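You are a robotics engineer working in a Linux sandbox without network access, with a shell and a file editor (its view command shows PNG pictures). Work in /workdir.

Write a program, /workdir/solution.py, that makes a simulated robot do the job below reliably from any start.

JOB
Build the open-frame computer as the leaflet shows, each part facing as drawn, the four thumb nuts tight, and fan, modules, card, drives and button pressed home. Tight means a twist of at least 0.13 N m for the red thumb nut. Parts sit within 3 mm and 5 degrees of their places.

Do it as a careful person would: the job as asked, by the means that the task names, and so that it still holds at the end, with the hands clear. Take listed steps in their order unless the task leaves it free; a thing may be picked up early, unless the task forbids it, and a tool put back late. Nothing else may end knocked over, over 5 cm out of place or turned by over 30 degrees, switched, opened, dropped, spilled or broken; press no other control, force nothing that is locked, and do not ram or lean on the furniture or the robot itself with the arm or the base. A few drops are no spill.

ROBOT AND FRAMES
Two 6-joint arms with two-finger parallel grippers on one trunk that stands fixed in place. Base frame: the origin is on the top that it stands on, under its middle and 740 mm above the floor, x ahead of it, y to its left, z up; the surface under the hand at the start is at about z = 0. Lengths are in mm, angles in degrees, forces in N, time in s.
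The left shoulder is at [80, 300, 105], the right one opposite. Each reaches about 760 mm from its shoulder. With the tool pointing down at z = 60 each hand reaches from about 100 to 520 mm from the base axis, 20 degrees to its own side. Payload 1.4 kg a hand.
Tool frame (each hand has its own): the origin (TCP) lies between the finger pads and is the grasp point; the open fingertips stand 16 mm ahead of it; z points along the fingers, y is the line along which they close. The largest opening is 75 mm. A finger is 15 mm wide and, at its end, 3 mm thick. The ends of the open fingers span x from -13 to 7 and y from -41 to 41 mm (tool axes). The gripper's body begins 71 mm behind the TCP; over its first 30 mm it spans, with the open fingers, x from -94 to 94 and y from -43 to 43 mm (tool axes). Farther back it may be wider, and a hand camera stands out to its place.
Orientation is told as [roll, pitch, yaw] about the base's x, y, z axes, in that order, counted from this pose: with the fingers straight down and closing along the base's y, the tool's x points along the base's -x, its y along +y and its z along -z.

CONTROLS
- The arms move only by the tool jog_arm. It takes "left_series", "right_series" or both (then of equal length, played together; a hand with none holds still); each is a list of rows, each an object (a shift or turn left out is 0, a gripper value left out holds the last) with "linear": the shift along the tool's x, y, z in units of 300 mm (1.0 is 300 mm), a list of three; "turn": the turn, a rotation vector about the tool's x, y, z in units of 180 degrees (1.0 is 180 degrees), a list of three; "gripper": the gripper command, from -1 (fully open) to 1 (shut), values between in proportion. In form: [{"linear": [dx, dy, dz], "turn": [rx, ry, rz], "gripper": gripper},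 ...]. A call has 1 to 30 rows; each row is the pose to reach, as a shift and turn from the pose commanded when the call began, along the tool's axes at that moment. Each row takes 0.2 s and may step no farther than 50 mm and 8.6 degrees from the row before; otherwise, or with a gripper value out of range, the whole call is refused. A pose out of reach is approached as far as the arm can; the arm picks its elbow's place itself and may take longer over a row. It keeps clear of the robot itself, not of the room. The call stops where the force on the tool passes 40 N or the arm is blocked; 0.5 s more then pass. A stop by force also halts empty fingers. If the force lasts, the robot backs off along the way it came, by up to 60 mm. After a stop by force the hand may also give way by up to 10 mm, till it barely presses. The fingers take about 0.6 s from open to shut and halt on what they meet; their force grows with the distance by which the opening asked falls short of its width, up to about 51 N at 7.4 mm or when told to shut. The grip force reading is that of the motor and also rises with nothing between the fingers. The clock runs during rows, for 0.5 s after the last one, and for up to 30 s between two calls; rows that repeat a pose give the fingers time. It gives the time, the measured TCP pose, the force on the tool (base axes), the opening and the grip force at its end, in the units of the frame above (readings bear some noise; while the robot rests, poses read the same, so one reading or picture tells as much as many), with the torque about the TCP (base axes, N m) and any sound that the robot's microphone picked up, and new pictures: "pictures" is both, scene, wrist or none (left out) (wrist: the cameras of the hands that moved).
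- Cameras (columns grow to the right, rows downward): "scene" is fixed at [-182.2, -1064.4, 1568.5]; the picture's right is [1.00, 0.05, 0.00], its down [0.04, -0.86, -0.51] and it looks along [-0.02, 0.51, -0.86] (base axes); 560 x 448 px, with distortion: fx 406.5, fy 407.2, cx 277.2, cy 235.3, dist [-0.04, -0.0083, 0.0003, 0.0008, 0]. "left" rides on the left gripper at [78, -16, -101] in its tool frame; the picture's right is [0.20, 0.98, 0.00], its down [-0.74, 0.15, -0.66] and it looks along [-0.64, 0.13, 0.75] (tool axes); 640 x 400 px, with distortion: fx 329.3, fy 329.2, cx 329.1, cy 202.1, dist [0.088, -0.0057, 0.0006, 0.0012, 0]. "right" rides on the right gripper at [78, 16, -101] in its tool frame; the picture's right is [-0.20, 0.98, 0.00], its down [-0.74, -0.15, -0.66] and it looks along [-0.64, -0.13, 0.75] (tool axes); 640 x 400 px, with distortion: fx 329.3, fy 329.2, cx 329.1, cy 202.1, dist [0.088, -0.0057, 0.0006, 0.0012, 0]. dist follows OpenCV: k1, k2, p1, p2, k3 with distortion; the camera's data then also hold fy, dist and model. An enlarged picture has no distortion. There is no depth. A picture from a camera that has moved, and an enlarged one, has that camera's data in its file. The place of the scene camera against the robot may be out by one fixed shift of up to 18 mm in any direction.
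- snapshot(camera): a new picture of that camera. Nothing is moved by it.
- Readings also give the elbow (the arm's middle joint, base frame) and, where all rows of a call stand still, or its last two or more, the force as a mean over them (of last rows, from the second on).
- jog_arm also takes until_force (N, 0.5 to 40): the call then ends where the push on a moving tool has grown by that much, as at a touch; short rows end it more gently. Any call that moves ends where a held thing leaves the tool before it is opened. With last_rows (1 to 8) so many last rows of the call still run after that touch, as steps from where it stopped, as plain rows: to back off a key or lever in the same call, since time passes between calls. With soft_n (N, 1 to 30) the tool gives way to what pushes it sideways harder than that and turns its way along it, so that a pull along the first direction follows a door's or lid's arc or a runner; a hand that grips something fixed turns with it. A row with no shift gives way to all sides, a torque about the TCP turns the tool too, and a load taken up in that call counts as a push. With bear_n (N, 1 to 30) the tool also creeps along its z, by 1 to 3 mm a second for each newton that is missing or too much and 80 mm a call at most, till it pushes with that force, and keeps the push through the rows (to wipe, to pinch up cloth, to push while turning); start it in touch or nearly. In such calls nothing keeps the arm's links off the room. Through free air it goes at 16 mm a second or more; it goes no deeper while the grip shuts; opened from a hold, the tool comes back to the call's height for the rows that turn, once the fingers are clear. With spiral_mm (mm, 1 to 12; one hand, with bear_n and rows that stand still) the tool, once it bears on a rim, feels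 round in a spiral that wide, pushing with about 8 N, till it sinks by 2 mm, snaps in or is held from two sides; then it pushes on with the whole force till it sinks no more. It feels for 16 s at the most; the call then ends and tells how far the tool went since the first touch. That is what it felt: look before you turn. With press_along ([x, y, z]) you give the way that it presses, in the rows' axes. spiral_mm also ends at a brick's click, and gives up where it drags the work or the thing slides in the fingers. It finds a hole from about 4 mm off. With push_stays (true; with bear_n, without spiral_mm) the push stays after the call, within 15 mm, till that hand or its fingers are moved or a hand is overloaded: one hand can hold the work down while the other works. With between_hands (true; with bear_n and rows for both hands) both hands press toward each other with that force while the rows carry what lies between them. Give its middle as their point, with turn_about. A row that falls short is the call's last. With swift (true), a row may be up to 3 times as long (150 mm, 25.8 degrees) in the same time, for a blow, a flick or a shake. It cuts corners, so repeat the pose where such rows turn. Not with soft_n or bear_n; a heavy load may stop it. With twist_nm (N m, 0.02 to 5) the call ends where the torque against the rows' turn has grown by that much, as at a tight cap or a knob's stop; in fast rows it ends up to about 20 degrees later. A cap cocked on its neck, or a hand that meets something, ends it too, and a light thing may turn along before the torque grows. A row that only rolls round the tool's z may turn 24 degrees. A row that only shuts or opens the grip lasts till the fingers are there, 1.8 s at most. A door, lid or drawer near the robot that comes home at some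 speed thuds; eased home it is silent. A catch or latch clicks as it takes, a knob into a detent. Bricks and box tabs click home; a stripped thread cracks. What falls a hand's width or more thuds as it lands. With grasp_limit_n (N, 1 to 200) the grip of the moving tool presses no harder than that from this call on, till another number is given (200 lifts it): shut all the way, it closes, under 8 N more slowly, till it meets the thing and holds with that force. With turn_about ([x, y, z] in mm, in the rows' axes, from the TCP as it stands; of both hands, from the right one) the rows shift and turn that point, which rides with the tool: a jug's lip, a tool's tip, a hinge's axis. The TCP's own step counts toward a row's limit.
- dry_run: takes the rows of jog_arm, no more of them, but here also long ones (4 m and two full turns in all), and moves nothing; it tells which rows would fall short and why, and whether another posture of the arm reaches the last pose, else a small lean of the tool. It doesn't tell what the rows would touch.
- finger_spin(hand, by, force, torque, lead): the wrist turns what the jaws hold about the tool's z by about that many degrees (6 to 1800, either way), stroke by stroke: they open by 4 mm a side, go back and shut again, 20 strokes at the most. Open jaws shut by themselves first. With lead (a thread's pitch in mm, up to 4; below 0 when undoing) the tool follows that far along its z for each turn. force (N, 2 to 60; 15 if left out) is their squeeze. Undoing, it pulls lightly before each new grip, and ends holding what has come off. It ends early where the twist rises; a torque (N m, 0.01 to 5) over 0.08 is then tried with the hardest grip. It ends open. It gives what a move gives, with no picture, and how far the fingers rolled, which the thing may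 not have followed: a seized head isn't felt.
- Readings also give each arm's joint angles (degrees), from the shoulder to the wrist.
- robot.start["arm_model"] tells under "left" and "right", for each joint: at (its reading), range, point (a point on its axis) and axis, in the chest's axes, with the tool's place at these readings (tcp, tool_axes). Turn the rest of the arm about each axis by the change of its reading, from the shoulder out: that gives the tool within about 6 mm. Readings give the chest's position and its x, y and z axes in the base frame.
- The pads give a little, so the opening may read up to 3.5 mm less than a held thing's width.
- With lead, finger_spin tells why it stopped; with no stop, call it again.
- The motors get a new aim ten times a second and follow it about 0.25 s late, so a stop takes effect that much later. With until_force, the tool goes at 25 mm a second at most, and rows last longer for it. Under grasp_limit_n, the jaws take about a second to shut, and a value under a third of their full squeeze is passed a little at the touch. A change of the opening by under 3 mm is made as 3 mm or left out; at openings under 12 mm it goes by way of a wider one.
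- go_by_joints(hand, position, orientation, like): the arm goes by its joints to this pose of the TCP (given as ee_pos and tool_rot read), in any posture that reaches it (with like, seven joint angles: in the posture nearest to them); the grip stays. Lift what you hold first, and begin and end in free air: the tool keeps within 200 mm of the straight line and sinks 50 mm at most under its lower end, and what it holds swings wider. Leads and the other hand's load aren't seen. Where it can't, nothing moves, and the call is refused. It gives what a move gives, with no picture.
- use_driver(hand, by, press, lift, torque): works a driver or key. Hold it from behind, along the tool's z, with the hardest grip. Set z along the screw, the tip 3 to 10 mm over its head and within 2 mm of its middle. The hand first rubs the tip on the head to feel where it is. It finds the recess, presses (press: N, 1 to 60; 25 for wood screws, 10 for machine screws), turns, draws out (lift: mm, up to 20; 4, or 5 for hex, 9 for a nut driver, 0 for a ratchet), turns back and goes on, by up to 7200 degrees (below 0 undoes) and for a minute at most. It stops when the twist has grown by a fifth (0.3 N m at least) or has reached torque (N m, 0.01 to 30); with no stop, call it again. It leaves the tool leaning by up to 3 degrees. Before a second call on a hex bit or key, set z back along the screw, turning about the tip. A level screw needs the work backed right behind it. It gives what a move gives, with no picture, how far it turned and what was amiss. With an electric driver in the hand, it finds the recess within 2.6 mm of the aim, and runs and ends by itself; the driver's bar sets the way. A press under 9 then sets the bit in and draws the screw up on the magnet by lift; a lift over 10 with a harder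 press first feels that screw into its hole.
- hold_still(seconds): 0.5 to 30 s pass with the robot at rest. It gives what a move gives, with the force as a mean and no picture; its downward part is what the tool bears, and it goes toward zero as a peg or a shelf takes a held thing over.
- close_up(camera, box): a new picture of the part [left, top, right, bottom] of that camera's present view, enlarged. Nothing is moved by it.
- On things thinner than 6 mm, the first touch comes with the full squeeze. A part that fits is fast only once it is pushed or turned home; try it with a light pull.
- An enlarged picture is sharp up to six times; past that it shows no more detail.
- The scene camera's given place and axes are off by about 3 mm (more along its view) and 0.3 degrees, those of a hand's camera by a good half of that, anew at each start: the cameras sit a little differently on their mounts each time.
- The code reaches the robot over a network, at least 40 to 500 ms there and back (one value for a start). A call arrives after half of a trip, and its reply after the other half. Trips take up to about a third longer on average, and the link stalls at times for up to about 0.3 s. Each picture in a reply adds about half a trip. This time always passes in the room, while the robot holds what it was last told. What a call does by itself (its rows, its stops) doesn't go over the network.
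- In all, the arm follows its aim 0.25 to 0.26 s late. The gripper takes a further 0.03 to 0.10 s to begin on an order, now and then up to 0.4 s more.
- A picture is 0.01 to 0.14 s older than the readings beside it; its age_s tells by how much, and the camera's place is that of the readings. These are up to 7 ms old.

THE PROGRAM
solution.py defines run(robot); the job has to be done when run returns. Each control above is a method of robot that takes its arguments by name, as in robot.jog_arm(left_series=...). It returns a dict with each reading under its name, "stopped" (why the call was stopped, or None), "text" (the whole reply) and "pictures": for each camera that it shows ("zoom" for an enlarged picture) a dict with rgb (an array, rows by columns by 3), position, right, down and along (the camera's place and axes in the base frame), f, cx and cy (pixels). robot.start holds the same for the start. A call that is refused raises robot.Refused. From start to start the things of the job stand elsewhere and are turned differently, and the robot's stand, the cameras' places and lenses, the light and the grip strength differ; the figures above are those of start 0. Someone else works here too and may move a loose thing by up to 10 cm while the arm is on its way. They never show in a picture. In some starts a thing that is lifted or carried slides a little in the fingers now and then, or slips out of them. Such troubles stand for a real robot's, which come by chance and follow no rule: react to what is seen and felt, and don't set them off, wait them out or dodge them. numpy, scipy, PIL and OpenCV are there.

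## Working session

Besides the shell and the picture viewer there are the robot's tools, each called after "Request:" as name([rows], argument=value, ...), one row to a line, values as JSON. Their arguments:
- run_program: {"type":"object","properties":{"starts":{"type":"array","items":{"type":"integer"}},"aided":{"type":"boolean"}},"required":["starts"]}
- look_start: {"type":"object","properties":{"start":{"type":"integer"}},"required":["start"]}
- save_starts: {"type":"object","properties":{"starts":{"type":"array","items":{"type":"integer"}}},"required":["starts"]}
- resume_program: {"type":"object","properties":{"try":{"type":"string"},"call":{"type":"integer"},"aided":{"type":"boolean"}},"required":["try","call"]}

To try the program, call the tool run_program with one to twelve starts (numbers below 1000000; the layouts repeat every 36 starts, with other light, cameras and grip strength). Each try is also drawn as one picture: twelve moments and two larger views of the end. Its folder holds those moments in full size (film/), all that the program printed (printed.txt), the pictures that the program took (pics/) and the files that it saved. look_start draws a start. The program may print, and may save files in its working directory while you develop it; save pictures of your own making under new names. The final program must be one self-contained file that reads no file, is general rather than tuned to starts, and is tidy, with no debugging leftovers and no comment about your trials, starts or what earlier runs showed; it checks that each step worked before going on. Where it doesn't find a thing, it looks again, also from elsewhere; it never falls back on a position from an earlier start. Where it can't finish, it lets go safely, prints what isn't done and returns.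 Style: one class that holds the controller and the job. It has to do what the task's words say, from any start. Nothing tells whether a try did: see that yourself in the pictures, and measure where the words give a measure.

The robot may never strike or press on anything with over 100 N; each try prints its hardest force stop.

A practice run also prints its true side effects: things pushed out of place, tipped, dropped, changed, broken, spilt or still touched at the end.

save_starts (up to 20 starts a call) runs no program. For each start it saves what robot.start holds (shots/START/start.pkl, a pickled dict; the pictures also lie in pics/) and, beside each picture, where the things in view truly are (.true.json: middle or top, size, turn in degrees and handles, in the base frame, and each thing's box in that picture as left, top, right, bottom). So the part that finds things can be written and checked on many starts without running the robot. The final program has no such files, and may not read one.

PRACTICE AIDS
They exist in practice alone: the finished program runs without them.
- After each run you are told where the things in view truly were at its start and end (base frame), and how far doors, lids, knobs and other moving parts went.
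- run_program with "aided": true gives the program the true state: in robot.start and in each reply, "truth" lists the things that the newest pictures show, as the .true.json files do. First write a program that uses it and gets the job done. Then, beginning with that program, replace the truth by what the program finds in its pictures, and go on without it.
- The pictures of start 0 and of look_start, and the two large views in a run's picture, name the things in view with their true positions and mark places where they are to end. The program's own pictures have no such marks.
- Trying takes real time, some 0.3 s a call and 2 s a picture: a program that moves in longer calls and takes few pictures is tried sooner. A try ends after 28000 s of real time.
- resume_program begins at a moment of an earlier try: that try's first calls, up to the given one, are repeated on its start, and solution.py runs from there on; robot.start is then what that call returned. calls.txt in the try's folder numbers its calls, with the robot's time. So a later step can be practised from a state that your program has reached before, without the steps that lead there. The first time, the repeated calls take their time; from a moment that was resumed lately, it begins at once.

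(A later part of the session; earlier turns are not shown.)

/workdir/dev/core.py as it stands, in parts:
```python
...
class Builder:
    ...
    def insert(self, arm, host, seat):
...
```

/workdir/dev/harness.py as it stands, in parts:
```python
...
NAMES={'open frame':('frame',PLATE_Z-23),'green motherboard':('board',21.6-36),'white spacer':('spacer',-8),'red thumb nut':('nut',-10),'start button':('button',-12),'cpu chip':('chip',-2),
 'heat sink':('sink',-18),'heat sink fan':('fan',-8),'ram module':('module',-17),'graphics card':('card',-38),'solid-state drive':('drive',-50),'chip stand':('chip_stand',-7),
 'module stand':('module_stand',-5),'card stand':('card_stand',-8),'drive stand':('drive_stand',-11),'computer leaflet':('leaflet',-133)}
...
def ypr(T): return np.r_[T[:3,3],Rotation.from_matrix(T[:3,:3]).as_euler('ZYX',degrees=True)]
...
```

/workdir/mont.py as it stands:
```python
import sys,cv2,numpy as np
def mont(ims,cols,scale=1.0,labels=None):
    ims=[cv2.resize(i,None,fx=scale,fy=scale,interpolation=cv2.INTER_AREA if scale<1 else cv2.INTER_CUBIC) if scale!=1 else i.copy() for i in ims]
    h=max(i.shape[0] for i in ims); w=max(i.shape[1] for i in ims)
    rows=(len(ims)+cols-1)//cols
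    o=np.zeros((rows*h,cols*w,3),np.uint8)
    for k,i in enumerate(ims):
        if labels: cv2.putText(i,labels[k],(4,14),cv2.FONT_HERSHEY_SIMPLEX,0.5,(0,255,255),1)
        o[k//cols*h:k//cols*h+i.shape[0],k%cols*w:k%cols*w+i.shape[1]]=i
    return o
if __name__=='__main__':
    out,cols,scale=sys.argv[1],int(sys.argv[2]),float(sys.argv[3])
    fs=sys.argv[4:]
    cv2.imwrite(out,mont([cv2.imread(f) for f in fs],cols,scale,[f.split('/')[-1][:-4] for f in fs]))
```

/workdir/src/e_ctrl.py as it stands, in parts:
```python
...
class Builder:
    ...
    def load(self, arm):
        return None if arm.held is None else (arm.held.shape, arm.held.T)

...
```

```bash
cd /workdir; cat src/f_find.py src/g_hand.py; cat dev/harness.py; cat last.sh see.py jl.py mk.sh
```

```text
    # ------------------------------------------------------------ finding the parts

    def survey(self, arm, roll):
        """Sweeps the camera over the arm's half of the table."""
        swings = np.arange(-100, 101, 28.5) * arm.side * np.sign(roll)
        for swing in swings:
            T = arm.home @ at(yaw=swing) @ at(285 - 45 * (abs(swing) > 60), 0, 75, 0, -16) @ at(yaw=roll * arm.side) @ DOWN
            if self.travel(arm, self.solve(arm, T)):
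                self.discover(self.take(arm))

    def begin(self):
        for arm in self.arms:
            self.sync(arm)
            self.calibrate_mount(arm)
            self.slide(arm, at(-50, 0, 45) @ self.tool(arm), 15)
            self.set_fingers(arm, 0)
            self.park(arm)
        for arm in self.arms:
            for roll in (-85, 85):
                self.survey(arm, roll)
            self.park(arm)


    # ------------------------------------------------------------ choosing grips

    def reach_cost(self, arm, tools, lift):
        """How hard it is to reach tool poses, back off from them and lift from them."""
        stops = np.stack([tools, tools @ at(z=-BACK), at(z=lift) @ tools])
        slack = self.slack(arm, self.solve(arm, stops)).min(0)
        return np.where(slack > 2.5, 3 * np.exp(-np.maximum(slack, 0) / 7), np.inf)

    def crowding(self, arm, tool, lift, width, room):
        """What it costs to work this close to other things."""
        stops = np.array([tool, tool @ at(z=-BACK / 2), tool @ at(z=-BACK)])
        q = self.solve(arm, stops)
        least = self.clearance(arm, q, width, room, wary=True).min()
        if least > 0:
            return 3 * np.exp(-least / 2)
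        return 3 - least if least > -8 and self.clearance(arm, q, width, room).min() > 0 else np.inf

    def station(self, arm, thing, T, lift, turns=EYE[None], held=None):
        """The costs of each grip (rows) on a thing at T, turned in each way (columns), and their check for room."""
        part = PARTS[thing.kind]
        tools = T @ turns @ (part.grips if held is None else inv(held)[None])[:, None]
        widths = self.opening(thing, part.widths if held is None else [arm.grip])
        room = self.obstacles(arm, [(thing, T)], (self.parking(self.partner(arm)), 0))
        check = functools.cache(lambda k, turn: self.crowding(arm, at(z=2) @ tools[k, turn], lift, widths[k], room))
        return self.reach_cost(arm, tools, lift), check

    def opening(self, thing, width):
        return np.minimum(np.array(width) + 2 * PARTS[thing.kind].play, OPEN)

    def carriage(self, arm, thing, source, goal):
        """The cost and the number of the best grip with which one arm takes a thing from one pose to another."""
        part = PARTS[thing.kind]
        taking, take_check = self.station(arm, thing, source, part.rise + 5)
        putting, put_check = self.station(arm, thing, goal, part.mouth + 18, part.turns)
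        extra = functools.cache(lambda k: take_check(k, 0) + cheapest(putting[k] - putting[k].min(), lambda t: put_check(k, t))[1]
                                if take_check(k, 0) < np.inf else np.inf)
        (k,), cost = cheapest(part.costs + taking[:, 0] + putting.min(1), extra)
        return cost, k

    def best_carriage(self, thing, source, goal):
        return min(((*self.carriage(arm, thing, source, goal), arm) for arm in self.arms), key=lambda way: way[0])

    # ------------------------------------------------------------ taking and putting

    def pick(self, arm, thing, k):
        part = PARTS[thing.kind]
        grip, width, size = part.grips[k], self.opening(thing, part.widths[k]), 2 * thing.shape.radius + 30

        def tool(back):
            W = self.where(thing)
            return W @ grip @ at(z=-back)

        def middle():
            return apply(self.where(thing), thing.shape.middle)

        self.park(self.partner(arm))
        self.need(self.travel(arm, self.solve(arm, tool(BACK)), width), 'no way to it')
        self.set_fingers(arm, width)
        self.look(arm, self.by_size())
        self.need(self.look(arm, [thing], middle(), size + 15, thing), 'not where it was seen')
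        self.slide(arm, tool(20))
        self.settle(arm, EYE, tool(20), [2, 2, 4, 2, 2, 2])
        self.slide(arm, tool(0), 5)
        self.look(arm, [thing], middle(), size, thing)
        self.settle(arm, EYE, tool(0), [1, 1, 1.5, 1.5, 3, 2])
        self.set_fingers(arm, 0)
        self.need(abs(arm.width - part.widths[k] + 1.5) < 3.5, 'the fingers missed it')
        arm.held, arm.grip = thing, part.widths[k]
        pads = at(z=PAD)
        slip = between(pads, inv(self.tool(arm)) @ tool(0) @ pads) * [1, 0, 1, 0, 1, 0]
        T = nudge(pads, slip) @ inv(grip @ pads)
        A = adjoint(inv(T) @ pads)
        self.restart(thing, T, A @ spread([1, .4, 1], [1, 2.5, 1]) @ A.T, arm)
        self.slide(arm, at(z=part.rise + 5) @ self.tool(arm), 6)
        self.need(self.look(arm, [thing], middle(), size, thing), 'it is not in the hand')

    def need(self, condition, trouble):
        if not condition:
            raise RuntimeError(trouble)

    def by_size(self):
        return sorted((thing for thing in self.things if thing.kind != 'leaflet'), key=lambda thing: -thing.shape.radius)

    def press(self, arm, point, forces):
        """Adds downward pushes at a point of the room, one after the other, to the present command."""
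        thrust = self.thrust(arm, self.joints(arm), point)
        return self.drive(arm, [np.clip(arm.cmd + force * thrust, LOW, HIGH) for force in forces])

    def release(self, arm):
        """Opens the fingers and backs off."""
        thing = arm.held
        W = self.where(thing)
        self.set_fingers(arm, self.opening(thing, arm.grip))
        arm.held = None
        self.restart(thing, W, spread(1, 1.5))
        self.withdraw(arm, BACK)

    def insert(self, arm, host, seat):
        thing = arm.held
        part = PARTS[thing.kind]
        costs, check = self.station(arm, thing, self.where(host) @ seat, part.mouth + 18, part.turns, thing.T)
        (_, turn), cost = cheapest(costs, check)
        self.need(cost < np.inf, 'its place is out of reach with this grip')
        seat, size = seat @ part.turns[turn], 2 * thing.shape.radius + 30
        allowed = [.45, .45, 1, 1.8, 1.8, 1e3 if part.round else .5 / thing.shape.radius / DEG]

        def goal(height):
            return self.where(host) @ seat @ at(z=height)

        def offset():
            return between(goal(0), self.where(thing))

        def check(wider=0):
            point = goal(offset()[2] / 2 + part.mouth / 2)[:3, 3]
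            return any([self.look(eye, hosts + [thing], point, size + wider, thing) for eye in eyes])

        self.need(self.travel(arm, self.solve(arm, goal(part.mouth + 18) @ inv(thing.T))), 'no way to its place')
        hosts = self.all_of('frame') + [one for one in self.all_of('board') if one.placed]
        eyes = [arm] + [self.partner(arm)] * int(self.watch(self.partner(arm), goal(part.mouth + 5)[:3, 3], thing))
        for eye in eyes:
            self.look(eye, self.by_size(), subject=thing)
        self.need(check(30), 'it is not in the hand')
        for attempt in range(4):
            self.slide(arm, goal(part.mouth + 6) @ inv(thing.T), 5)
            self.note('hover', arm, goal(part.mouth))
            for _ in range(4):
                check()
                above = offset()[2] - part.mouth
                if not 3 < above < 10:
                    self.dip(arm, thing.T, above - 6)
                if not self.settle(arm, thing.T, goal(part.mouth - 1), allowed, True, 4) and 3 < above < 10:
                    break
            self.note('settled', arm, goal(part.mouth))
            self.dip(arm, thing.T, offset()[2] - part.mouth + 8)
            self.note('dipped', arm, goal(part.mouth))
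            check()
            self.note('seen', arm, goal(part.mouth))
            if offset()[2] < max(part.mouth - 3.5, 2):
                break
        for stage in range(8):
            height = offset()[2]
            if height < 1:
                break
            self.slide(arm, goal(max(height - 12, -3)) @ inv(thing.T), 4, 0)
            self.note('down', arm, goal(0))
            if offset()[2] > height - 2:
                break
        start = arm.cmd
        self.press(arm, goal(0)[:3, 3], np.r_[np.linspace(0, part.push, 6), part.push, part.push])
        self.note('pressed', arm, goal(0))
        self.drive(arm, [start] * 3)
        check()
        self.note('seen', arm, goal(0))
        self.release(arm)
        check(20)
        self.note('released', arm, goal(0), thing)
        thing.placed = True

    # ------------------------------------------------------------ turning nuts

    def stroke(self, arm, nut, seat):
        """The best way for an arm to turn a nut on its seat: its worth, and the tool poses of a stroke in the seat's frame."""
        room, best = self.obstacles(arm, [(nut, None)], (self.parking(self.partner(arm)), 0)), (0, None)
        for lean in (0, 10, -10, 20, -20, 30, -30, 40, -40):
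            if best[0] < LONGEST_STROKE - abs(lean):
                tools = np.array([T for T, _, _ in grips(18, range(720, 0, -6), [(0, 0, 14.5, 0)], [lean])])
                q = self.solve(arm, seat @ tools[:60])
                free = np.minimum(self.slack(arm, q), self.slack(arm, self.solve(arm, at(z=25) @ seat @ tools[:60]))) > 4
                free[free] = self.clearance(arm, q[free], NUT_OPENING, room, wary=True) > .5
                for usable, run in itertools.groupby(range(120), lambda k: free[k % 60]):
                    run = list(run)
                    spare = max(len(run) - LONGEST_STROKE // 6, 0) // 2
                    run = run[spare:len(run) - spare]
                    if usable and 6 * len(run) - abs(lean) > best[0]:
                        best = 6 * len(run) - abs(lean), tools[run]
        return best

    def sweep(self, arm, tools, push=0., **options):
        """Takes the tool through poses, one a row, pushing down."""
        q = self.solve(arm, tools)
        directions = np.clip(np.diff(q, axis=0, prepend=[self.joints(arm)]) / .1, -1, 1)
        commands = [self.command(arm, goal, direction) + push * self.thrust(arm, goal, T[:3, 3])
                    for goal, direction, T in zip(q, directions, tools)]
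        return self.drive(arm, np.clip(commands + commands[-1:], LOW, HIGH), swift=True, **options)

    def tighten(self, nut, host, seat):
        (worth, tools), arm = max(((self.stroke(arm, nut, self.where(host) @ seat), arm) for arm in self.arms), key=lambda way: way[0][0])
        self.say('stroke', arm.name, worth, len(tools))
        hosts = self.all_of('frame') + self.all_of('board')

        def axis():
            return self.where(host) @ seat @ at(z=max(between(self.where(host) @ seat, nut.T)[2], 0))

        def check():
            self.cov[nut.states, nut.states] += spread([.1, .1, 1], .1)
            self.look(arm, hosts + [nut], axis()[:3, 3], 80, nut)
            self.say('  nut', between(self.where(host) @ seat, nut.T), [ypr(inv(self.where(host) @ seat)@T)[:4] for T in self.truth_of('nut') if norm(T[:2,3]-nut.T[:2,3])<20])

        def twist():
            self.sweep(arm, axis() @ tools[:1])
            self.set_fingers(arm, 0, grasp_limit_n=38)
            done = 1
            for done in range(2, 12 * (between(self.where(host) @ seat, nut.T)[2] < 1.7)):
                if done >= len(tools) or not self.sweep(arm, axis() @ tools[done - 1:done], 2):
                    break
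                self.say('   ', self.reply[arm.name + '_ft_torque'][2])
                if self.reply[arm.name + '_ft_torque'][2] > TIGHT:
                    return True
            self.sweep(arm, axis() @ tools[done - 1:][::-2][::-1], 2)
            nut.T = nut.T @ at(z=-PITCH * (len(tools) - 1) / 60)
            return False

        self.park(self.partner(arm))
        arm.synced = False
        for count in range(int(5400 / worth)):
            if not arm.synced:
                self.need(self.travel(arm, self.solve(arm, at(z=25) @ axis() @ tools[0]), NUT_OPENING), 'no way to it')
                self.set_fingers(arm, NUT_OPENING)
                check()
                self.slide(arm, axis() @ tools[0], 5)
            else:
                self.sweep(arm, axis() @ tools[::2][::-1])
            if count % 3 == 0:
                check()
            tight = twist()
            self.say('stroke', dd(between(axis() @ tools[-1], self.tool(arm))), self.reply[arm.name + '_force'], self.reply[arm.name + '_ft_torque'])
            self.set_fingers(arm, NUT_OPENING, grasp_limit_n=200)
            if tight or not arm.synced:
                check()
                self.withdraw(arm, 25)
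            if tight:
                break

    def withdraw(self, arm, distance):
        """Backs the hand off along its fingers, even where its commanded pose isn't known."""
        if arm.synced:
            self.slide(arm, self.tool(arm) @ at(z=-distance), 8)
        else:
            self.drive(arm, posture(arm.home, np.array([chain(arm.home, arm.cmd)[6] @ at(z=-back) for back in np.linspace(4, distance + 5, 6)])))
            arm.cmd = arm.read

    def note(self, *a):
        pass
import sys,time,pickle,os
sys.path.insert(0,'/workdir/dev')
import core
from core import *
np.set_printoptions(precision=2,suppress=True,linewidth=220)
NAMES={'open frame':('frame',PLATE_Z-23),'green motherboard':('board',21.6-36),'white spacer':('spacer',-8),'red thumb nut':('nut',-10),'start button':('button',-12),'cpu chip':('chip',-2),
 'heat sink':('sink',-18),'heat sink fan':('fan',-8),'ram module':('module',-17),'graphics card':('card',-38),'solid-state drive':('drive',-50),'chip stand':('chip_stand',-7),
 'module stand':('module_stand',-5),'card stand':('card_stand',-8),'drive stand':('drive_stand',-11),'computer leaflet':('leaflet',-133)}
def tpose(t):
    k,dz=NAMES[t['name']];c=t['centre'];return k,at(c[0],c[1],c[2]+dz,t['yaw'])
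def ypr(T): return np.r_[T[:3,3],Rotation.from_matrix(T[:3,:3]).as_euler('ZYX',degrees=True)]
def dd(s): return np.r_[s[:3],s[3:]/DEG]
core.ypr=ypr;core.dd=dd
def overlay(view,items,others,s=1.):
    o=(255*(view.rgb[...,::-1]/255.)**.75).astype(np.uint8);o=cv2.resize(o,None,fx=s,fy=s,interpolation=cv2.INTER_CUBIC) if s!=1 else o.copy()
    for m,M in items:
        e=visible_edges(view,m,M,[x for x in others if not np.allclose(x[1],M,atol=4) or x[0] is not m],900)
        if not len(e.u): continue
        off,q=edge_candidates(view,e,3,.8,3);good=(q*(np.abs(off)<1.3)).max(1)>.3
        for u,g in zip(e.u,good): cv2.circle(o,tuple(np.round(((u+.5)*s-.5)*8).astype(int)),6,(0,255,255) if g else (255,0,255),-1,cv2.LINE_AA,3)
    return o
class Spy:
    def __init__(s,r): sys.stdout=open('log.txt','w',1);s.r=r;s.start=r.start;s.Refused=r.Refused;s.truth=r.start.get('truth');s.n=0;s.t={};s.time=0
    def __getattr__(s,name):
        f=getattr(s.r,name)
        def g(**k):
            t=time.time();o=f(**k);s.n+=1;s.t[name]=s.t.get(name,0)+time.time()-t;s.time=o.get('time',s.time)
            if o.get('pictures'): s.truth=o.get('truth')
            if o.get('stopped'): print('  STOP',s.n,name,o['stopped'])
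            for kk in o:
                if kk not in s.start and kk not in s.t: s.t[kk]=0;print('  KEY',kk,o[kk])
            for l in o.get('text','').split('\n'):
                if l and not l.startswith(('time','left_','right_','chest','stopped')) and 'joints allow a turn' not in l and not o.get('pictures'): print('  #',s.n,l[:400])
            return o
        return g
class Dev(Builder):
    cheat=False;verbose=0
    def __init__(s,robot):
        s.views=[];s.calls=[];s.t0=time.time();s.tm={};super().__init__(Spy(robot))
    def say(s,*a): print(f'[{s.robot.n} {s.robot.time:.0f}s {time.time()-s.t0:.0f}r]',*a,flush=True)
    def call(s,control,**k):
        o=super().call(control,**k)
        s.calls.append(dict(n=s.robot.n,control=control,stopped=o.get('stopped'),opts={a:b for a,b in k.items() if 'series' not in a},arms=[dict(cmd=a.cmd,read=a.read,synced=a.synced,F=o[a.name+'_force'],M=o[a.name+'_ft_torque'],w=a.width,held=a.held and a.held.kind,moved=a.name+'_series' in k) for a in s.arms]))
        return o
    def note(s,what,arm,goal,thing=None):
        t=thing or arm.held;s.say(' ',what,t.kind,dd(between(goal,s.where(t))),'F',s.reply[arm.name+'_force'],'w',arm.width,f'v{len(s.views)-1}')
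    def settle(s,arm,T,goal,allowed,*a,**k):
        n=s.robot.n;e0=dd(between(goal,s.tool(arm)@T));r=super().settle(arm,T,goal,allowed,*a,**k)
        if s.verbose and s.robot.n>n: s.say('   settle',r,s.robot.n-n,e0,'->',dd(between(goal,s.tool(arm)@T)))
        return r
    def checkpoint(s,name):
        d={k:v for k,v in s.__dict__.items() if k not in('robot','views','calls','t0','tm','reply')}
        d['reply']={k:v for k,v in s.reply.items() if k!='pictures'};d['n']=s.robot.n;d['time']=s.robot.time
        pickle.dump(d,open(f'ck_{s.robot.n}.pkl','wb'));s.say('CHECKPOINT',name)
    @classmethod
    def restore(c,robot,run,n):
        import glob
        s=c.__new__(c);d=pickle.load(open(glob.glob(f'/workdir/runs/{run}*')[0]+f'/ck_{n}.pkl','rb'));s.robot=Spy(robot);s.robot.n=d.pop('n');s.robot.time=d.pop('time')
        s.__dict__.update(d);s.views=[];s.calls=[];s.t0=time.time();s.tm={}
        for t in s.things: t.shape=SHAPES[t.kind]
        s.__dict__.pop('verbose',0)
        for a in s.arms: a.__dict__.setdefault('stickiness',np.ones((2,6)));a.drift=slice(a.states.stop-6,a.states.stop)
        return s
    def take(s,arm,point=None,size=60.):
        v=super().take(arm,point,size);v.no=len(s.views);v.truth=s.robot.truth
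        s.views.append(dict(jpg=cv2.imencode('.png',v.rgb)[1],f=v.f,centre=v.centre,valid=np.packbits(v.valid),arm=arm.name,width=arm.width,mount=arm.mount,read=arm.read,cmd=arm.cmd,up=v.up,call=s.robot.n,truth=v.truth,fits=[],
            camera=s.tool(arm)@arm.mount,other=(s.partner(arm).width,s.tool(s.partner(arm))),things=[(t.kind,s.where(t)) for t in s.things]))
        return v
    def measure(s,view,thing,*a,**k):
        t=time.time();prior=inv(s.tool(view.arm)@view.arm.mount)@s.where(thing);f=super().measure(view,thing,*a,**k);s.tm['fit']=s.tm.get('fit',0)+time.time()-t
        r=s.views[view.no];r['camera']=s.tool(view.arm)@view.arm.mount;r['things']=[(t.kind,s.where(t)) for t in s.things]
        if f is not None:
            r['fits'].append((thing.kind,f.M,float(f.score),bool(f.good),prior))
            if s.verbose>1 or (s.verbose and not f.good): print(f'    v{view.no} {thing.kind} score {f.score:.2f} n {f.count:.0f} step',dd(f.step),'' if f.good else 'BAD')
        return f
    def route(s,*a,**k):
        t=time.time();p=super().route(*a,**k);s.tm['route']=s.tm.get('route',0)+time.time()-t
        if p is None: s.say('NO ROUTE',a[0].name,s.joints(a[0]),a[1])
        return p
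    def discover(s,view,*a,**k):
        if not s.cheat: return super().discover(view,*a,**k)
        for t in view.truth or []:
            if t['name'] not in NAMES: continue
            k,T=tpose(t)
            if not any(o.kind==k and norm(o.T[:2,3]-T[:2,3])<15 for o in s.things):
                s.add_thing(k,T,spread([1,1,3 if k=='frame' else .3],[3,.3,1] if k=='module' else [.15,2 if k=='card' else .15,1]) if k!='leaflet' else spread(10,3))
        for t in sorted(s.things,key=lambda t:-t.shape.radius):
            if t.kind!='leaflet': s.measure(view,t)
    def truth_of(s,kind): return [tpose(t)[1] for t in s.robot.truth or [] if t['name'] in NAMES and NAMES[t['name']][0]==kind]
    def dump(s):
        pickle.dump(dict(views=s.views,calls=s.calls,things=[(t.kind,s.where(t)) for t in s.things],errors=[a.errors for a in s.arms]),open('log.pkl','wb'))
        s.say('times',{k:round(v) for k,v in {**s.robot.t,**s.tm}.items()})
def load_view(r):
    rgb=cv2.imdecode(r['jpg'],1);v=Record(rgb=rgb,f=r['f'],centre=r['centre'],valid=np.unpackbits(r['valid'])[:rgb.size//3].reshape(rgb.shape[:2])>0,blurred={},up=r['up'])
    v.gripper=gripper_shape(r['width']);v.scene=[(v.gripper,inv(r['mount']))]+([(gripper_shape(r['other'][0]),inv(r['camera'])@r['other'][1])] if 'other' in r else [])+[(SHAPES[k],inv(r['camera'])@T) for k,T in r['things']];return v
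def put(b,kind,host,seat):
    t0=time.time();ways=[(*b.best_carriage(t,t.T,b.where(host)@seat),t) for t in b.all_of(kind) if not t.placed]
    c,k,arm,t=min(ways,key=lambda w:w[0]);b.say('PLAN',kind,[(round(float(w[0]),2),int(w[1]),w[2].name) for w in ways],round(time.time()-t0,1),ypr(PARTS[kind].grips[k]@DOWN))
    b.need(c<np.inf,'no plan');b.pick(arm,t,k);b.say('picked',ypr(inv(t.T@PARTS[t.kind].grips[k])),arm.width)
    b.insert(arm,host,seat);b.say('truth',[ypr(inv(b.where(host))@T)[:4] for T in b.truth_of(kind) if norm(T[:2,3]-t.T[:2,3])<30],'est',ypr(inv(host.T)@t.T),'host z',host.T[2,3]);return t
#!/bin/bash
cat $(ls -d /workdir/runs/${1}* | tail -1)/log.txt | cut -c1-${2:-190}
# see.py RUN cols scale ids...  (ids: n, a-b; 'c' prefix picks by call range; plain=1 env hides overlay)
import sys,glob;sys.path.insert(0,'/workdir/dev')
from harness import *
from mont import mont
D=pickle.load(open(glob.glob('/workdir/runs/'+sys.argv[1]+'*')[0]+'/log.pkl','rb'));ids=[];V=D['views']
for a in sys.argv[4:]:
    if a[0]=='c': lo,hi=map(int,a[1:].split('-'));ids+=[i for i,r in enumerate(V) if lo<=r['call']<=hi]
    elif a[0]=='-': ids+=list(range(len(V)))[int(a):]
    else: ids+=list(range(int(a.split('-')[0]),int(a.split('-')[-1])+1))
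ims=[];lab=[]
for i in ids:
    r=V[i];v=load_view(r);items=[(SHAPES[f[0]],f[1]) for f in r['fits']] if not os.environ.get('all') else v.scene[1:]
    ims.append(np.ascontiguousarray(overlay(v,[] if os.environ.get('plain') else items,v.scene)[::-1,::-1]));lab.append(f"{i} c{r['call']} {r['arm'][0]} "+' '.join(f"{f[0][:4]}{f[2]:.2f}{'' if f[3] else '!'}" for f in r['fits'][:5]))
cv2.imwrite('/tmp/m.png',mont(ims,int(sys.argv[2]),float(sys.argv[3]),lab))
import sys,glob;sys.path.insert(0,'/workdir/dev')
from harness import *
D=pickle.load(open(glob.glob('/workdir/runs/'+sys.argv[1]+'*')[0]+'/log.pkl','rb'));lo,hi=int(sys.argv[2]),int(sys.argv[3]);last=[None,None]
for c in D['calls']:
    for i,a in enumerate(c['arms']):
        if a['moved'] and last[i] is not None and lo<=c['n']<=hi: print(c['n'],'dcmd',a['cmd']-last[i]['cmd'],'dread',a['read']-last[i]['read'],'lag',a['cmd']-a['read'])
        last[i]=a
#!/bin/bash
cd /workdir/src; cat [a-z]_*.py > /workdir/dev/core.py
```

```bash
cd /workdir; ./last.sh 031 260 | grep -v KEY; ls runs/031_start21 runs/031_start21/*/ | head -60; python - <<'E'
import pickle
D=pickle.load(open('/workdir/runs/031_start21/log.pkl','rb'));print(len(D['views']),[ (i,v['call'],v['arm']) for i,v in enumerate(D['views'])])
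E
```

```text
[979 1706s 0r] PLAN fan [(0.92, 5, 'left')] 0.2 [ -1.56   0.    19.36   0.   -10.     0.  ]
[1001 1742s 14r] FAIL fan the fingers missed it
[1001 1742s 14r] PLAN module [(5.56, 84, 'left'), (5.24, 59, 'left')] 0.1 [19.56  0.   35.36  0.   10.    0.  ]
[1024 1781s 29r] picked [0.45 0.14 9.91 0.21 2.98 0.19] 5.9
[1024 1781s 29r] FAIL module its place is out of reach with this grip
[1024 1781s 29r] times {'jog_arm': 20, 'left_mean force': 0, 'right_mean force': 0, "right joints allow a turn about the tool's z of": 0, 'snapshot': 1, 'taken': 0, 'close_up': 3, '2.38 times; it has an f, cx and cy of its own': 0, '2.41 times; it has an f, cx
runs/031_start21:
calls.txt
film
film.png
log.pkl
log.txt
pics
printed.txt
solution.py

runs/031_start21/film/:
00_1056s.png
01_1112s.png
02_1172s.png
03_1238s.png
04_1304s.png
05_1376s.png
06_1376s.png
07_1449s.png
08_1528s.png
09_1610s.png
10_1698s.png
11_1781s.png

runs/031_start21/pics/:
1061_left.json
1061_left.png
1062_zoom.json
1062_zoom.png
1071_zoom.json
1071_zoom.png
1082_left.json
1082_left.png
1083_zoom.json
1083_zoom.png
1092_zoom.json
1092_zoom.png
1101_zoom.json
1101_zoom.png
7 [(0, 984, 'left'), (1, 985, 'left'), (2, 994, 'left'), (3, 1005, 'left'), (4, 1006, 'left'), (5, 1015, 'left'), (6, 1024, 'left')]
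```

```bash
cd /workdir; python see.py 031 3 .8 0-6
```

```text
(no output)
```

View /tmp/m.png

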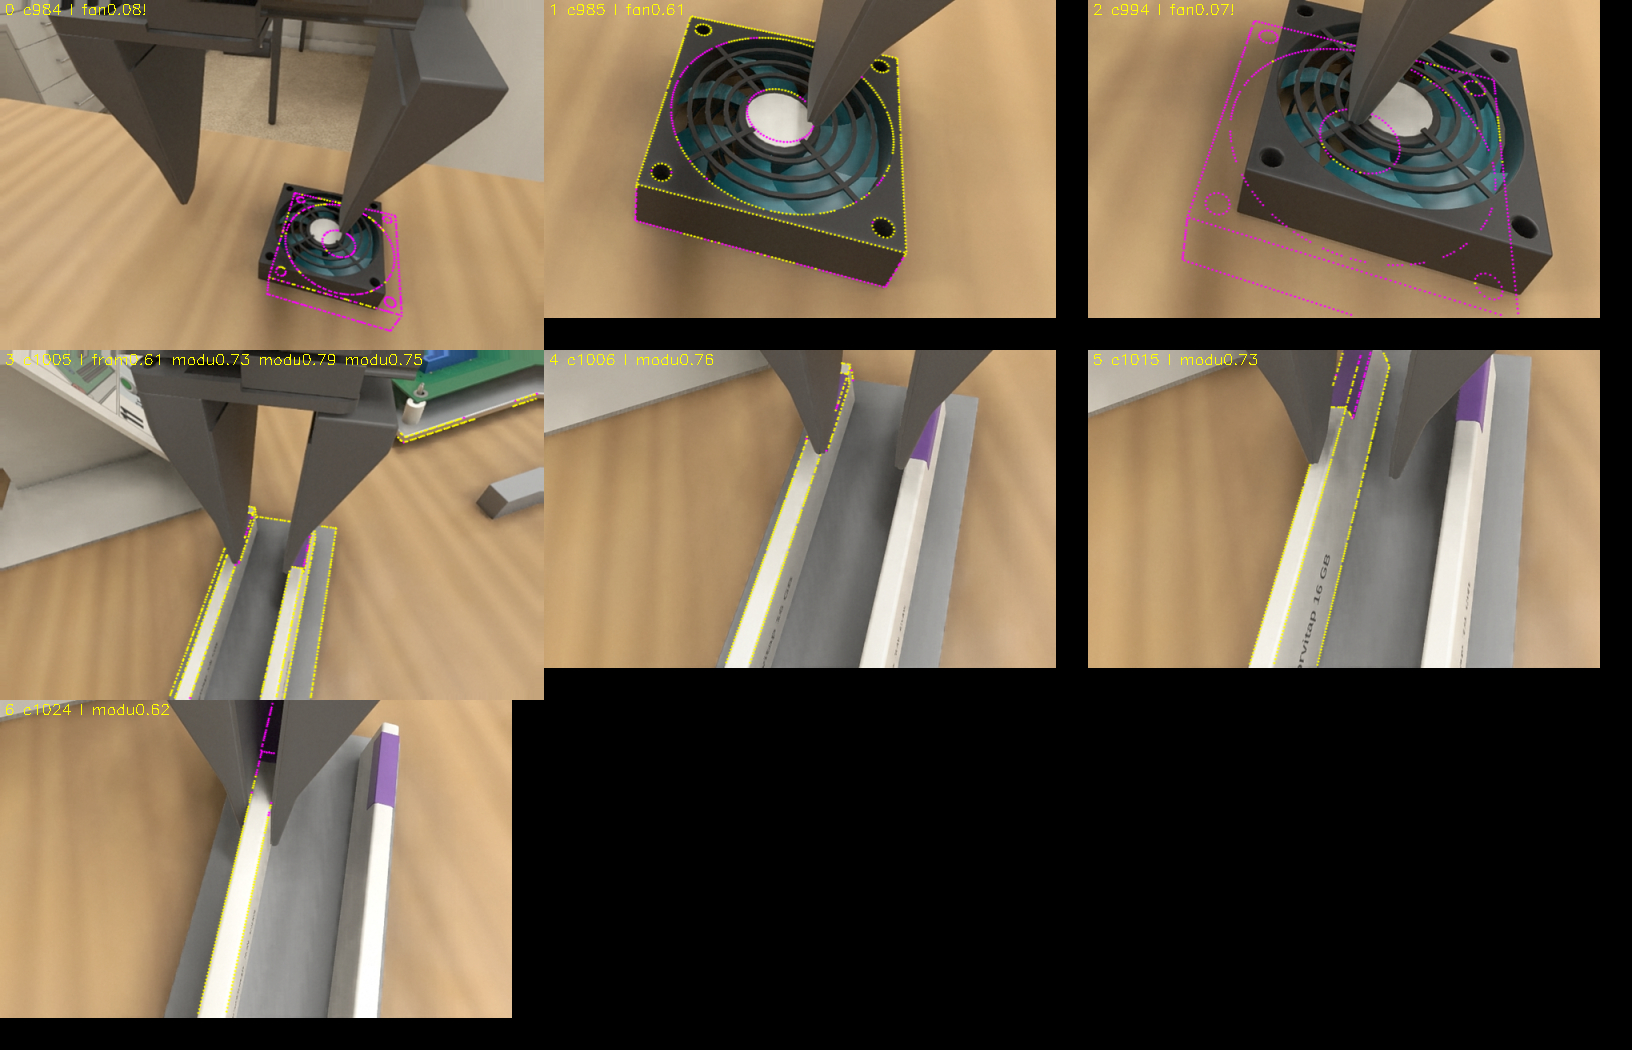

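```bash
cd /workdir; cat > /tmp/b.py <<'E'
import sys;sys.path.insert(0,'/workdir/dev')
from harness import *
D=pickle.load(open('/workdir/runs/031_start21/log.pkl','rb'))
for i,v in enumerate(D['views']):
    print(i,v['call'],'read',v['read'],'cmd-read',v['cmd']-v['read'],'cam',ypr(v['camera']))
    for t in v['truth']:
        if t['name'] in NAMES and NAMES[t['name']][0] in('fan','module','module_stand'): print('    truth',t['name'],t['centre'],t['yaw'])
    for k,T in v['things']:
        if k in('fan','module','module_stand'): print('    est',k,ypr(T))
for c in D['calls']:
    a=c['arms'][0];print(c['n'],c['control'],a['read'],a['cmd']-a['read'],a['F'],a['w'],a['synced'])
print(D['errors'][0].reshape(6,6))
E
python /tmp/b.py; tail -50 runs/031_start21/calls.txt | cut -c1-200 | head -30
```

```text
0 984 read [ 59.52  21.25   6.55  56.12   5.47 -34.02] cmd-read [-4.31  2.17 -6.37  2.73  0.74 -1.11] cam [ 252.98  510.75  134.41 -165.73    1.96  130.44]
    truth heat sink fan [272.0, 607.0, 8.0] 88.0
    truth ram module [529.0, 335.0, 21.0] -121.0
    truth ram module [562.0, 315.0, 21.0] -121.0
    truth module stand [546.0, 325.0, 5.0] -121.0
    est fan [271.83 608.15  -0.23  87.83   0.03  -0.03]
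    est module [ 530.16  336.36    3.27 -121.35   -0.1    -1.78]
    est module [ 564.3   315.65    3.56 -121.29   -0.01    4.73]
    est module_stand [ 545.78  325.43   -0.11 -120.92    0.23    0.17]
1 985 read [ 59.52  21.25   6.55  56.13   5.47 -34.02] cmd-read [-4.31  2.17 -6.37  2.73  0.74 -1.11] cam [ 253.45  510.32  134.34 -165.82    1.96  130.47]
    truth heat sink fan [272.0, 607.0, 8.0] 88.0
    truth ram module [529.0, 335.0, 21.0] -121.0
    truth ram module [562.0, 315.0, 21.0] -121.0
    truth module stand [546.0, 325.0, 5.0] -121.0
    est fan [264.77 612.73   0.94  89.08  -0.28  -0.13]
    est module [ 530.16  336.36    3.27 -121.35   -0.1    -1.78]
    est module [ 564.3   315.65    3.56 -121.28   -0.01    4.73]
    est module_stand [ 545.78  325.43   -0.11 -120.92    0.23    0.17]
2 994 read [ 61.74  21.75   9.36  50.33   5.05 -33.69] cmd-read [-4.61  4.56 -4.66  0.72  1.14 -0.59] cam [ 246.77  522.11  117.91 -163.9     4.03  128.88]
    truth heat sink fan [281.0, 620.0, 8.0] 89.0
    truth ram module [529.0, 335.0, 21.0] -121.0
    truth ram module [562.0, 315.0, 21.0] -121.0
    truth module stand [546.0, 325.0, 5.0] -121.0
    est fan [264.77 612.73   0.94  89.08  -0.28  -0.13]
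    est module [ 530.16  336.36    3.27 -121.35   -0.1    -1.78]
    est module [ 564.3   315.65    3.56 -121.28   -0.01    4.73]
    est module_stand [ 545.78  325.43   -0.11 -120.92    0.23    0.17]
3 1005 read [ -6.14  34.44 -15.52  64.19   5.76 109.37] cmd-read [-1.39  3.46 -7.41  3.22  1.3   1.7 ] cam [533.21 374.54 181.34 -16.21  -7.24 145.8 ]
    truth heat sink fan [262.0, 628.0, 8.0] 89.0
    truth ram module [529.0, 335.0, 21.0] -121.0
    truth ram module [562.0, 315.0, 21.0] -121.0
    truth module stand [546.0, 325.0, 5.0] -121.0
    est fan [267.21 611.53   0.85  88.72  -0.29  -0.14]
    est module [ 529.94  336.5     3.34 -121.24   -0.04   -2.17]
    est module [ 564.32  315.71    3.51 -121.25   -0.01    4.64]
    est module_stand [ 545.89  325.47   -0.16 -120.92    0.22    0.18]
4 1006 read [ -6.14  34.46 -15.55  64.19   5.76 109.37] cmd-read [-1.39  3.44 -7.38  3.22  1.3   1.7 ] cam [533.24 374.55 181.03 -16.24  -7.28 145.75]
    truth heat sink fan [262.0, 628.0, 8.0] 89.0
    truth ram module [529.0, 335.0, 21.0] -121.0
    truth ram module [562.0, 315.0, 21.0] -121.0
    truth module stand [546.0, 325.0, 5.0] -121.0
    est fan [267.26 611.43   0.78  88.71  -0.27  -0.14]
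    est module [ 529.95  336.48    3.34 -121.25   -0.04   -2.14]
    est module [ 564.27  315.85    3.48 -121.18    0.03    4.39]
    est module_stand [ 545.87  325.44   -0.16 -120.93    0.21    0.18]
5 1015 read [ -6.09  36.28 -13.2   56.36   6.68 110.28] cmd-read [-0.72  4.35 -5.4   4.27  0.77  1.28] cam [546.93 373.67 164.91 -17.26 -10.6  147.69]
    truth heat sink fan [262.0, 628.0, 8.0] 89.0
    truth ram module [531.0, 335.0, 21.0] -121.0
    truth ram module [566.0, 314.0, 21.0] -121.0
    truth module stand [546.0, 325.0, 5.0] -121.0
    est fan [267.27 611.41   0.76  88.71  -0.27  -0.14]
    est module [ 529.95  336.48    3.34 -121.25   -0.04   -2.14]
    est module [ 564.97  318.76    5.09 -120.74   -0.32   -7.74]
    est module_stand [ 545.87  325.44   -0.16 -120.93    0.21    0.18]
6 1024 read [ -6.96  40.34 -18.15  66.3   13.84 108.9 ] cmd-read [-1.1   2.92 -6.28  2.81  0.7   1.1 ] cam [541.57 374.28 164.77 -16.13  -0.5  152.95]
    truth heat sink fan [262.0, 628.0, 8.0] 89.0
    truth ram module [505.0, 354.0, 21.0] -119.0
    truth ram module [537.0, 337.0, 36.0] -118.0
    truth module stand [524.0, 344.0, 5.0] -119.0
    est fan [267.27 611.41   0.76  88.71  -0.27  -0.14]
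    est module [ 529.95  336.48    3.34 -121.25   -0.04   -2.14]
    est module [ 535.7   339.62   21.48 -117.52    0.89   -2.04]
    est module_stand [ 545.87  325.44   -0.16 -120.93    0.21    0.18]
980 jog_arm [-40.32  27.18 -12.78  76.56  -0.72 -61.3 ] [-0.29  1.27 -2.57  1.73  0.26  1.7 ] [-0.7, 0.1, -1.0] 29.0 True
981 jog_arm [ 56.83  18.28  -5.66  70.06   5.43 -35.14] [-3.75  4.86 -8.63  2.77  1.47 -0.11] [-1.3, -2.0, 0.0] 29.0 True
982 jog_arm [ 59.44  21.23   6.68  56.     5.47 -34.15] [-4.22  2.19 -6.5   2.85  0.73 -0.98] [0.4, 1.0, 0.9] 29.0 True
983 jog_arm [ 59.44  21.23   6.68  56.     5.47 -34.15] [-4.22  2.19 -6.5   2.85  0.73 -0.98] [0.7, 1.4, 0.6] 71.8 True
986 jog_arm [ 61.07  21.69   8.95  52.77   5.44 -34.07] [-4.23  2.82 -6.25  2.11  0.8  -0.44] [0.9, 1.0, 2.6] 71.8 True
987 jog_arm [ 61.13  20.59  10.58  50.99   5.21 -34.  ] [-4.13  2.12 -5.28  1.64  0.11 -0.55] [1.2, 2.4, 4.4] 71.6 True
988 jog_arm [ 61.12  20.16  11.29  49.97   5.18 -33.75] [-4.06  1.63 -4.51  1.    0.01 -0.69] [1.2, 2.3, 4.6] 71.6 True
989 jog_arm [ 61.08  19.79  11.83  49.34   5.04 -33.84] [-4.02  1.69 -4.56  1.08  0.14 -0.51] [2.3, 2.6, 4.6] 71.6 True
990 jog_arm [ 61.05  19.26  12.63  48.44   5.01 -33.9 ] [-3.94  1.99 -5.    1.58  0.08 -0.43] [2.0, 3.0, 4.1] 71.8 True
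991 jog_arm [ 60.98  19.22  12.76  48.22   5.01 -34.06] [-3.88  1.7  -4.61  1.21  0.1  -0.29] [0.7, 3.9, 4.9] 71.8 True
992 jog_arm [ 60.94  19.17  12.86  48.03   4.97 -33.98] [-3.84  1.71 -4.63  1.31  0.16 -0.4 ] [0.7, 2.5, 2.8] 71.8 True
993 jog_arm [ 61.62  21.61   9.54  50.23   5.11 -33.84] [-4.5   4.7  -4.84  0.82  1.08 -0.44] [-2.2, -0.6, 11.1] 71.6 True
995 jog_arm [ 61.62  19.24  13.12  46.31   5.06 -33.84] [-4.71  3.93 -3.76  0.15  1.15 -0.72] [-1.2, 2.1, 11.2] 71.5 True
996 jog_arm [ 61.24  19.17  13.16  46.21   5.75 -33.79] [-4.41  4.03 -3.67  0.07  0.6  -0.76] [-1.9, 0.6, 13.0] 71.5 True
997 jog_arm [ 60.95  19.02  13.25  46.09   6.22 -33.75] [-4.22  4.13 -3.69  0.1   0.39 -0.82] [-1.3, 1.4, 13.7] 71.5 True
998 jog_arm [ 60.88  18.59  13.89  45.36   6.35 -33.75] [-4.22  4.5  -4.24  0.71  0.45 -0.84] [-1.0, 0.9, 13.1] 71.5 True
999 jog_arm [ 60.83  18.15  14.57  44.61   6.49 -33.82] [-4.26  4.5  -4.24  0.7   0.52 -0.79] [-2.1, 1.2, 12.4] 71.5 True
1000 jog_arm [ 60.77  17.8   15.09  44.     6.56 -33.82] [-4.3   4.4  -4.1   0.56  0.67 -0.85] [-1.3, 1.2, 12.7] 71.5 True
1001 jog_arm [ 60.69  17.69  15.27  40.77   4.97 -33.86] [-4.21  4.51 -4.28  3.8   2.26 -0.81] [0.3, -0.2, 6.8] 0.0 True
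1002 jog_arm [32.53 10.14  5.58 30.38  5.82 21.24] [-3.35  5.02 -8.7   3.6   0.92  2.4 ] [-3.5, -3.1, -2.2] 0.0 True
1003 jog_arm [ -6.07  34.55 -15.67  64.26   5.78 109.39] [-1.45  3.34 -7.26  3.15  1.27  1.68] [-0.4, 0.4, -1.1] 0.0 True
1004 jog_arm [ -6.1   34.46 -15.54  64.13   5.75 109.37] [-1.43  3.43 -7.39  3.28  1.3   1.7 ] [-1.2, 0.4, -0.3] 21.0 True
1007 jog_arm [ -5.91  35.6  -14.11  62.08   6.23 109.62] [-1.12  3.73 -6.86  2.31  1.26  1.6 ] [0.1, -0.4, 0.4] 21.0 True
1008 jog_arm [ -5.92  35.53 -13.08  59.48   6.21 109.54] [-1.05  2.23 -5.15  2.43  0.79  1.69] [5.1, -0.6, 3.0] 21.0 True
1009 jog_arm [ -5.87  34.72 -11.21  56.44   6.52 110.11] [-1.14  1.89 -4.61  2.87  0.6   1.15] [5.0, -0.4, 2.7] 21.0 True
1010 jog_arm [ -6.    33.96  -9.65  54.93   7.01 110.26] [-1.04  1.82 -4.5   2.67  0.19  1.32] [4.4, -1.2, 2.8] 21.0 True
1011 jog_arm [ -6.02  33.32  -8.42  53.67   7.06 110.46] [-1.08  1.91 -4.6   2.79  0.31  1.23] [4.4, -0.2, 2.7] 21.0 True
1012 jog_arm [ -6.1   33.05  -7.86  53.17   7.3  110.55] [-1.01  1.73 -4.26  2.35  0.08  1.29] [5.3, -1.2, 2.1] 21.0 True
1013 jog_arm [ -6.19  32.82  -7.36  52.63   7.53 110.54] [-0.95  1.78 -4.39  2.52 -0.06  1.34] [4.7, -1.1, 2.2] 21.0 True
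1014 jog_arm [ -6.03  36.37 -13.35  56.43   6.64 110.35] [-0.79  4.26 -5.25  4.2   0.8   1.22] [-0.4, -0.8, 5.7] 21.0 True
1016 jog_arm [ -8.51  40.63 -17.12  59.63  14.29 108.92] [-0.91  3.08 -5.35  3.34  0.81  1.26] [3.0, -1.6, 1.4] 21.0 True
1017 jog_arm [ -9.14  43.04 -18.51  61.76  16.09 109.23] [-0.75  2.15 -5.87  3.19  0.91  1.74] [4.6, -2.5, 1.5] 21.0 True
1018 jog_arm [ -9.    43.29 -19.52  63.46  15.49 109.91] [-0.54  2.53 -6.42  3.09  0.44  1.28] [-0.3, 0.2, 0.1] 21.0 True
1019 jog_arm [ -9.21  43.95 -20.41  64.4   16.17 109.78] [-0.72  2.33 -6.    2.56  0.95  1.21] [2.9, -1.3, 0.5] 21.0 True
1020 jog_arm [ -9.06  44.24 -20.92  65.02  15.57 109.86] [-0.52  2.34 -6.44  2.87  0.43  1.31] [2.3, -0.4, -0.8] 21.0 True
1021 jog_arm [ -8.61  44.38 -21.28  65.46  14.81 110.09] [-0.81  2.37 -6.59  2.92  0.68  1.16] [-0.2, -1.9, 0.3] 21.0 True
1022 jog_arm [ -8.34  44.32 -21.21  65.4   14.69 110.09] [-1.09  2.44 -6.66  2.98  0.81  1.16] [-0.6, -1.2, -0.8] 5.9 True
1023 jog_arm [ -6.93  40.42 -18.25  66.32  13.86 108.89] [-1.13  2.83 -6.17  2.79  0.68  1.11] [-0.2, 0.0, -0.1] 5.9 True
[[ 0.06 -0.11  0.62 -1.15 -0.25  2.83]
 [-0.26 -0.07 -0.03 -0.05 -0.17 -0.08]
 [ 0.   -0.25  0.54 -1.43 -0.78 -0.03]
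 [-4.56 -1.38 -2.99  0.   -0.01  0.  ]
 [ 0.99  0.02 -1.88  0.    0.    0.  ]
 [-0.18  0.11  0.03 -0.   -0.    0.  ]]
975 1701.6 s jog_arm
976 1702.5 s jog_arm
977 1703.9 s jog_arm
978 1704.0 s close_up
979 1706.2 s jog_arm
980 1707.2 s jog_arm
981 1714.0 s jog_arm
982 1716.4 s jog_arm
983 1717.5 s jog_arm
984 1717.6 s snapshot
985 1718.0 s close_up
986 1720.6 s jog_arm
987 1722.1 s jog_arm
988 1723.5 s jog_arm
989 1725.1 s jog_arm
990 1726.4 s jog_arm
991 1727.8 s jog_arm
992 1729.2 s jog_arm
993 1732.0 s jog_arm
994 1732.0 s close_up
995 1733.8 s jog_arm
996 1735.2 s jog_arm
997 1736.5 s jog_arm
998 1737.9 s jog_arm
999 1739.3 s jog_arm
1000 1740.7 s jog_arm
1001 1741.8 s jog_arm
1002 1748.6 s jog_arm
1003 1755.0 s jog_arm
1004 1755.9 s jog_arm
```

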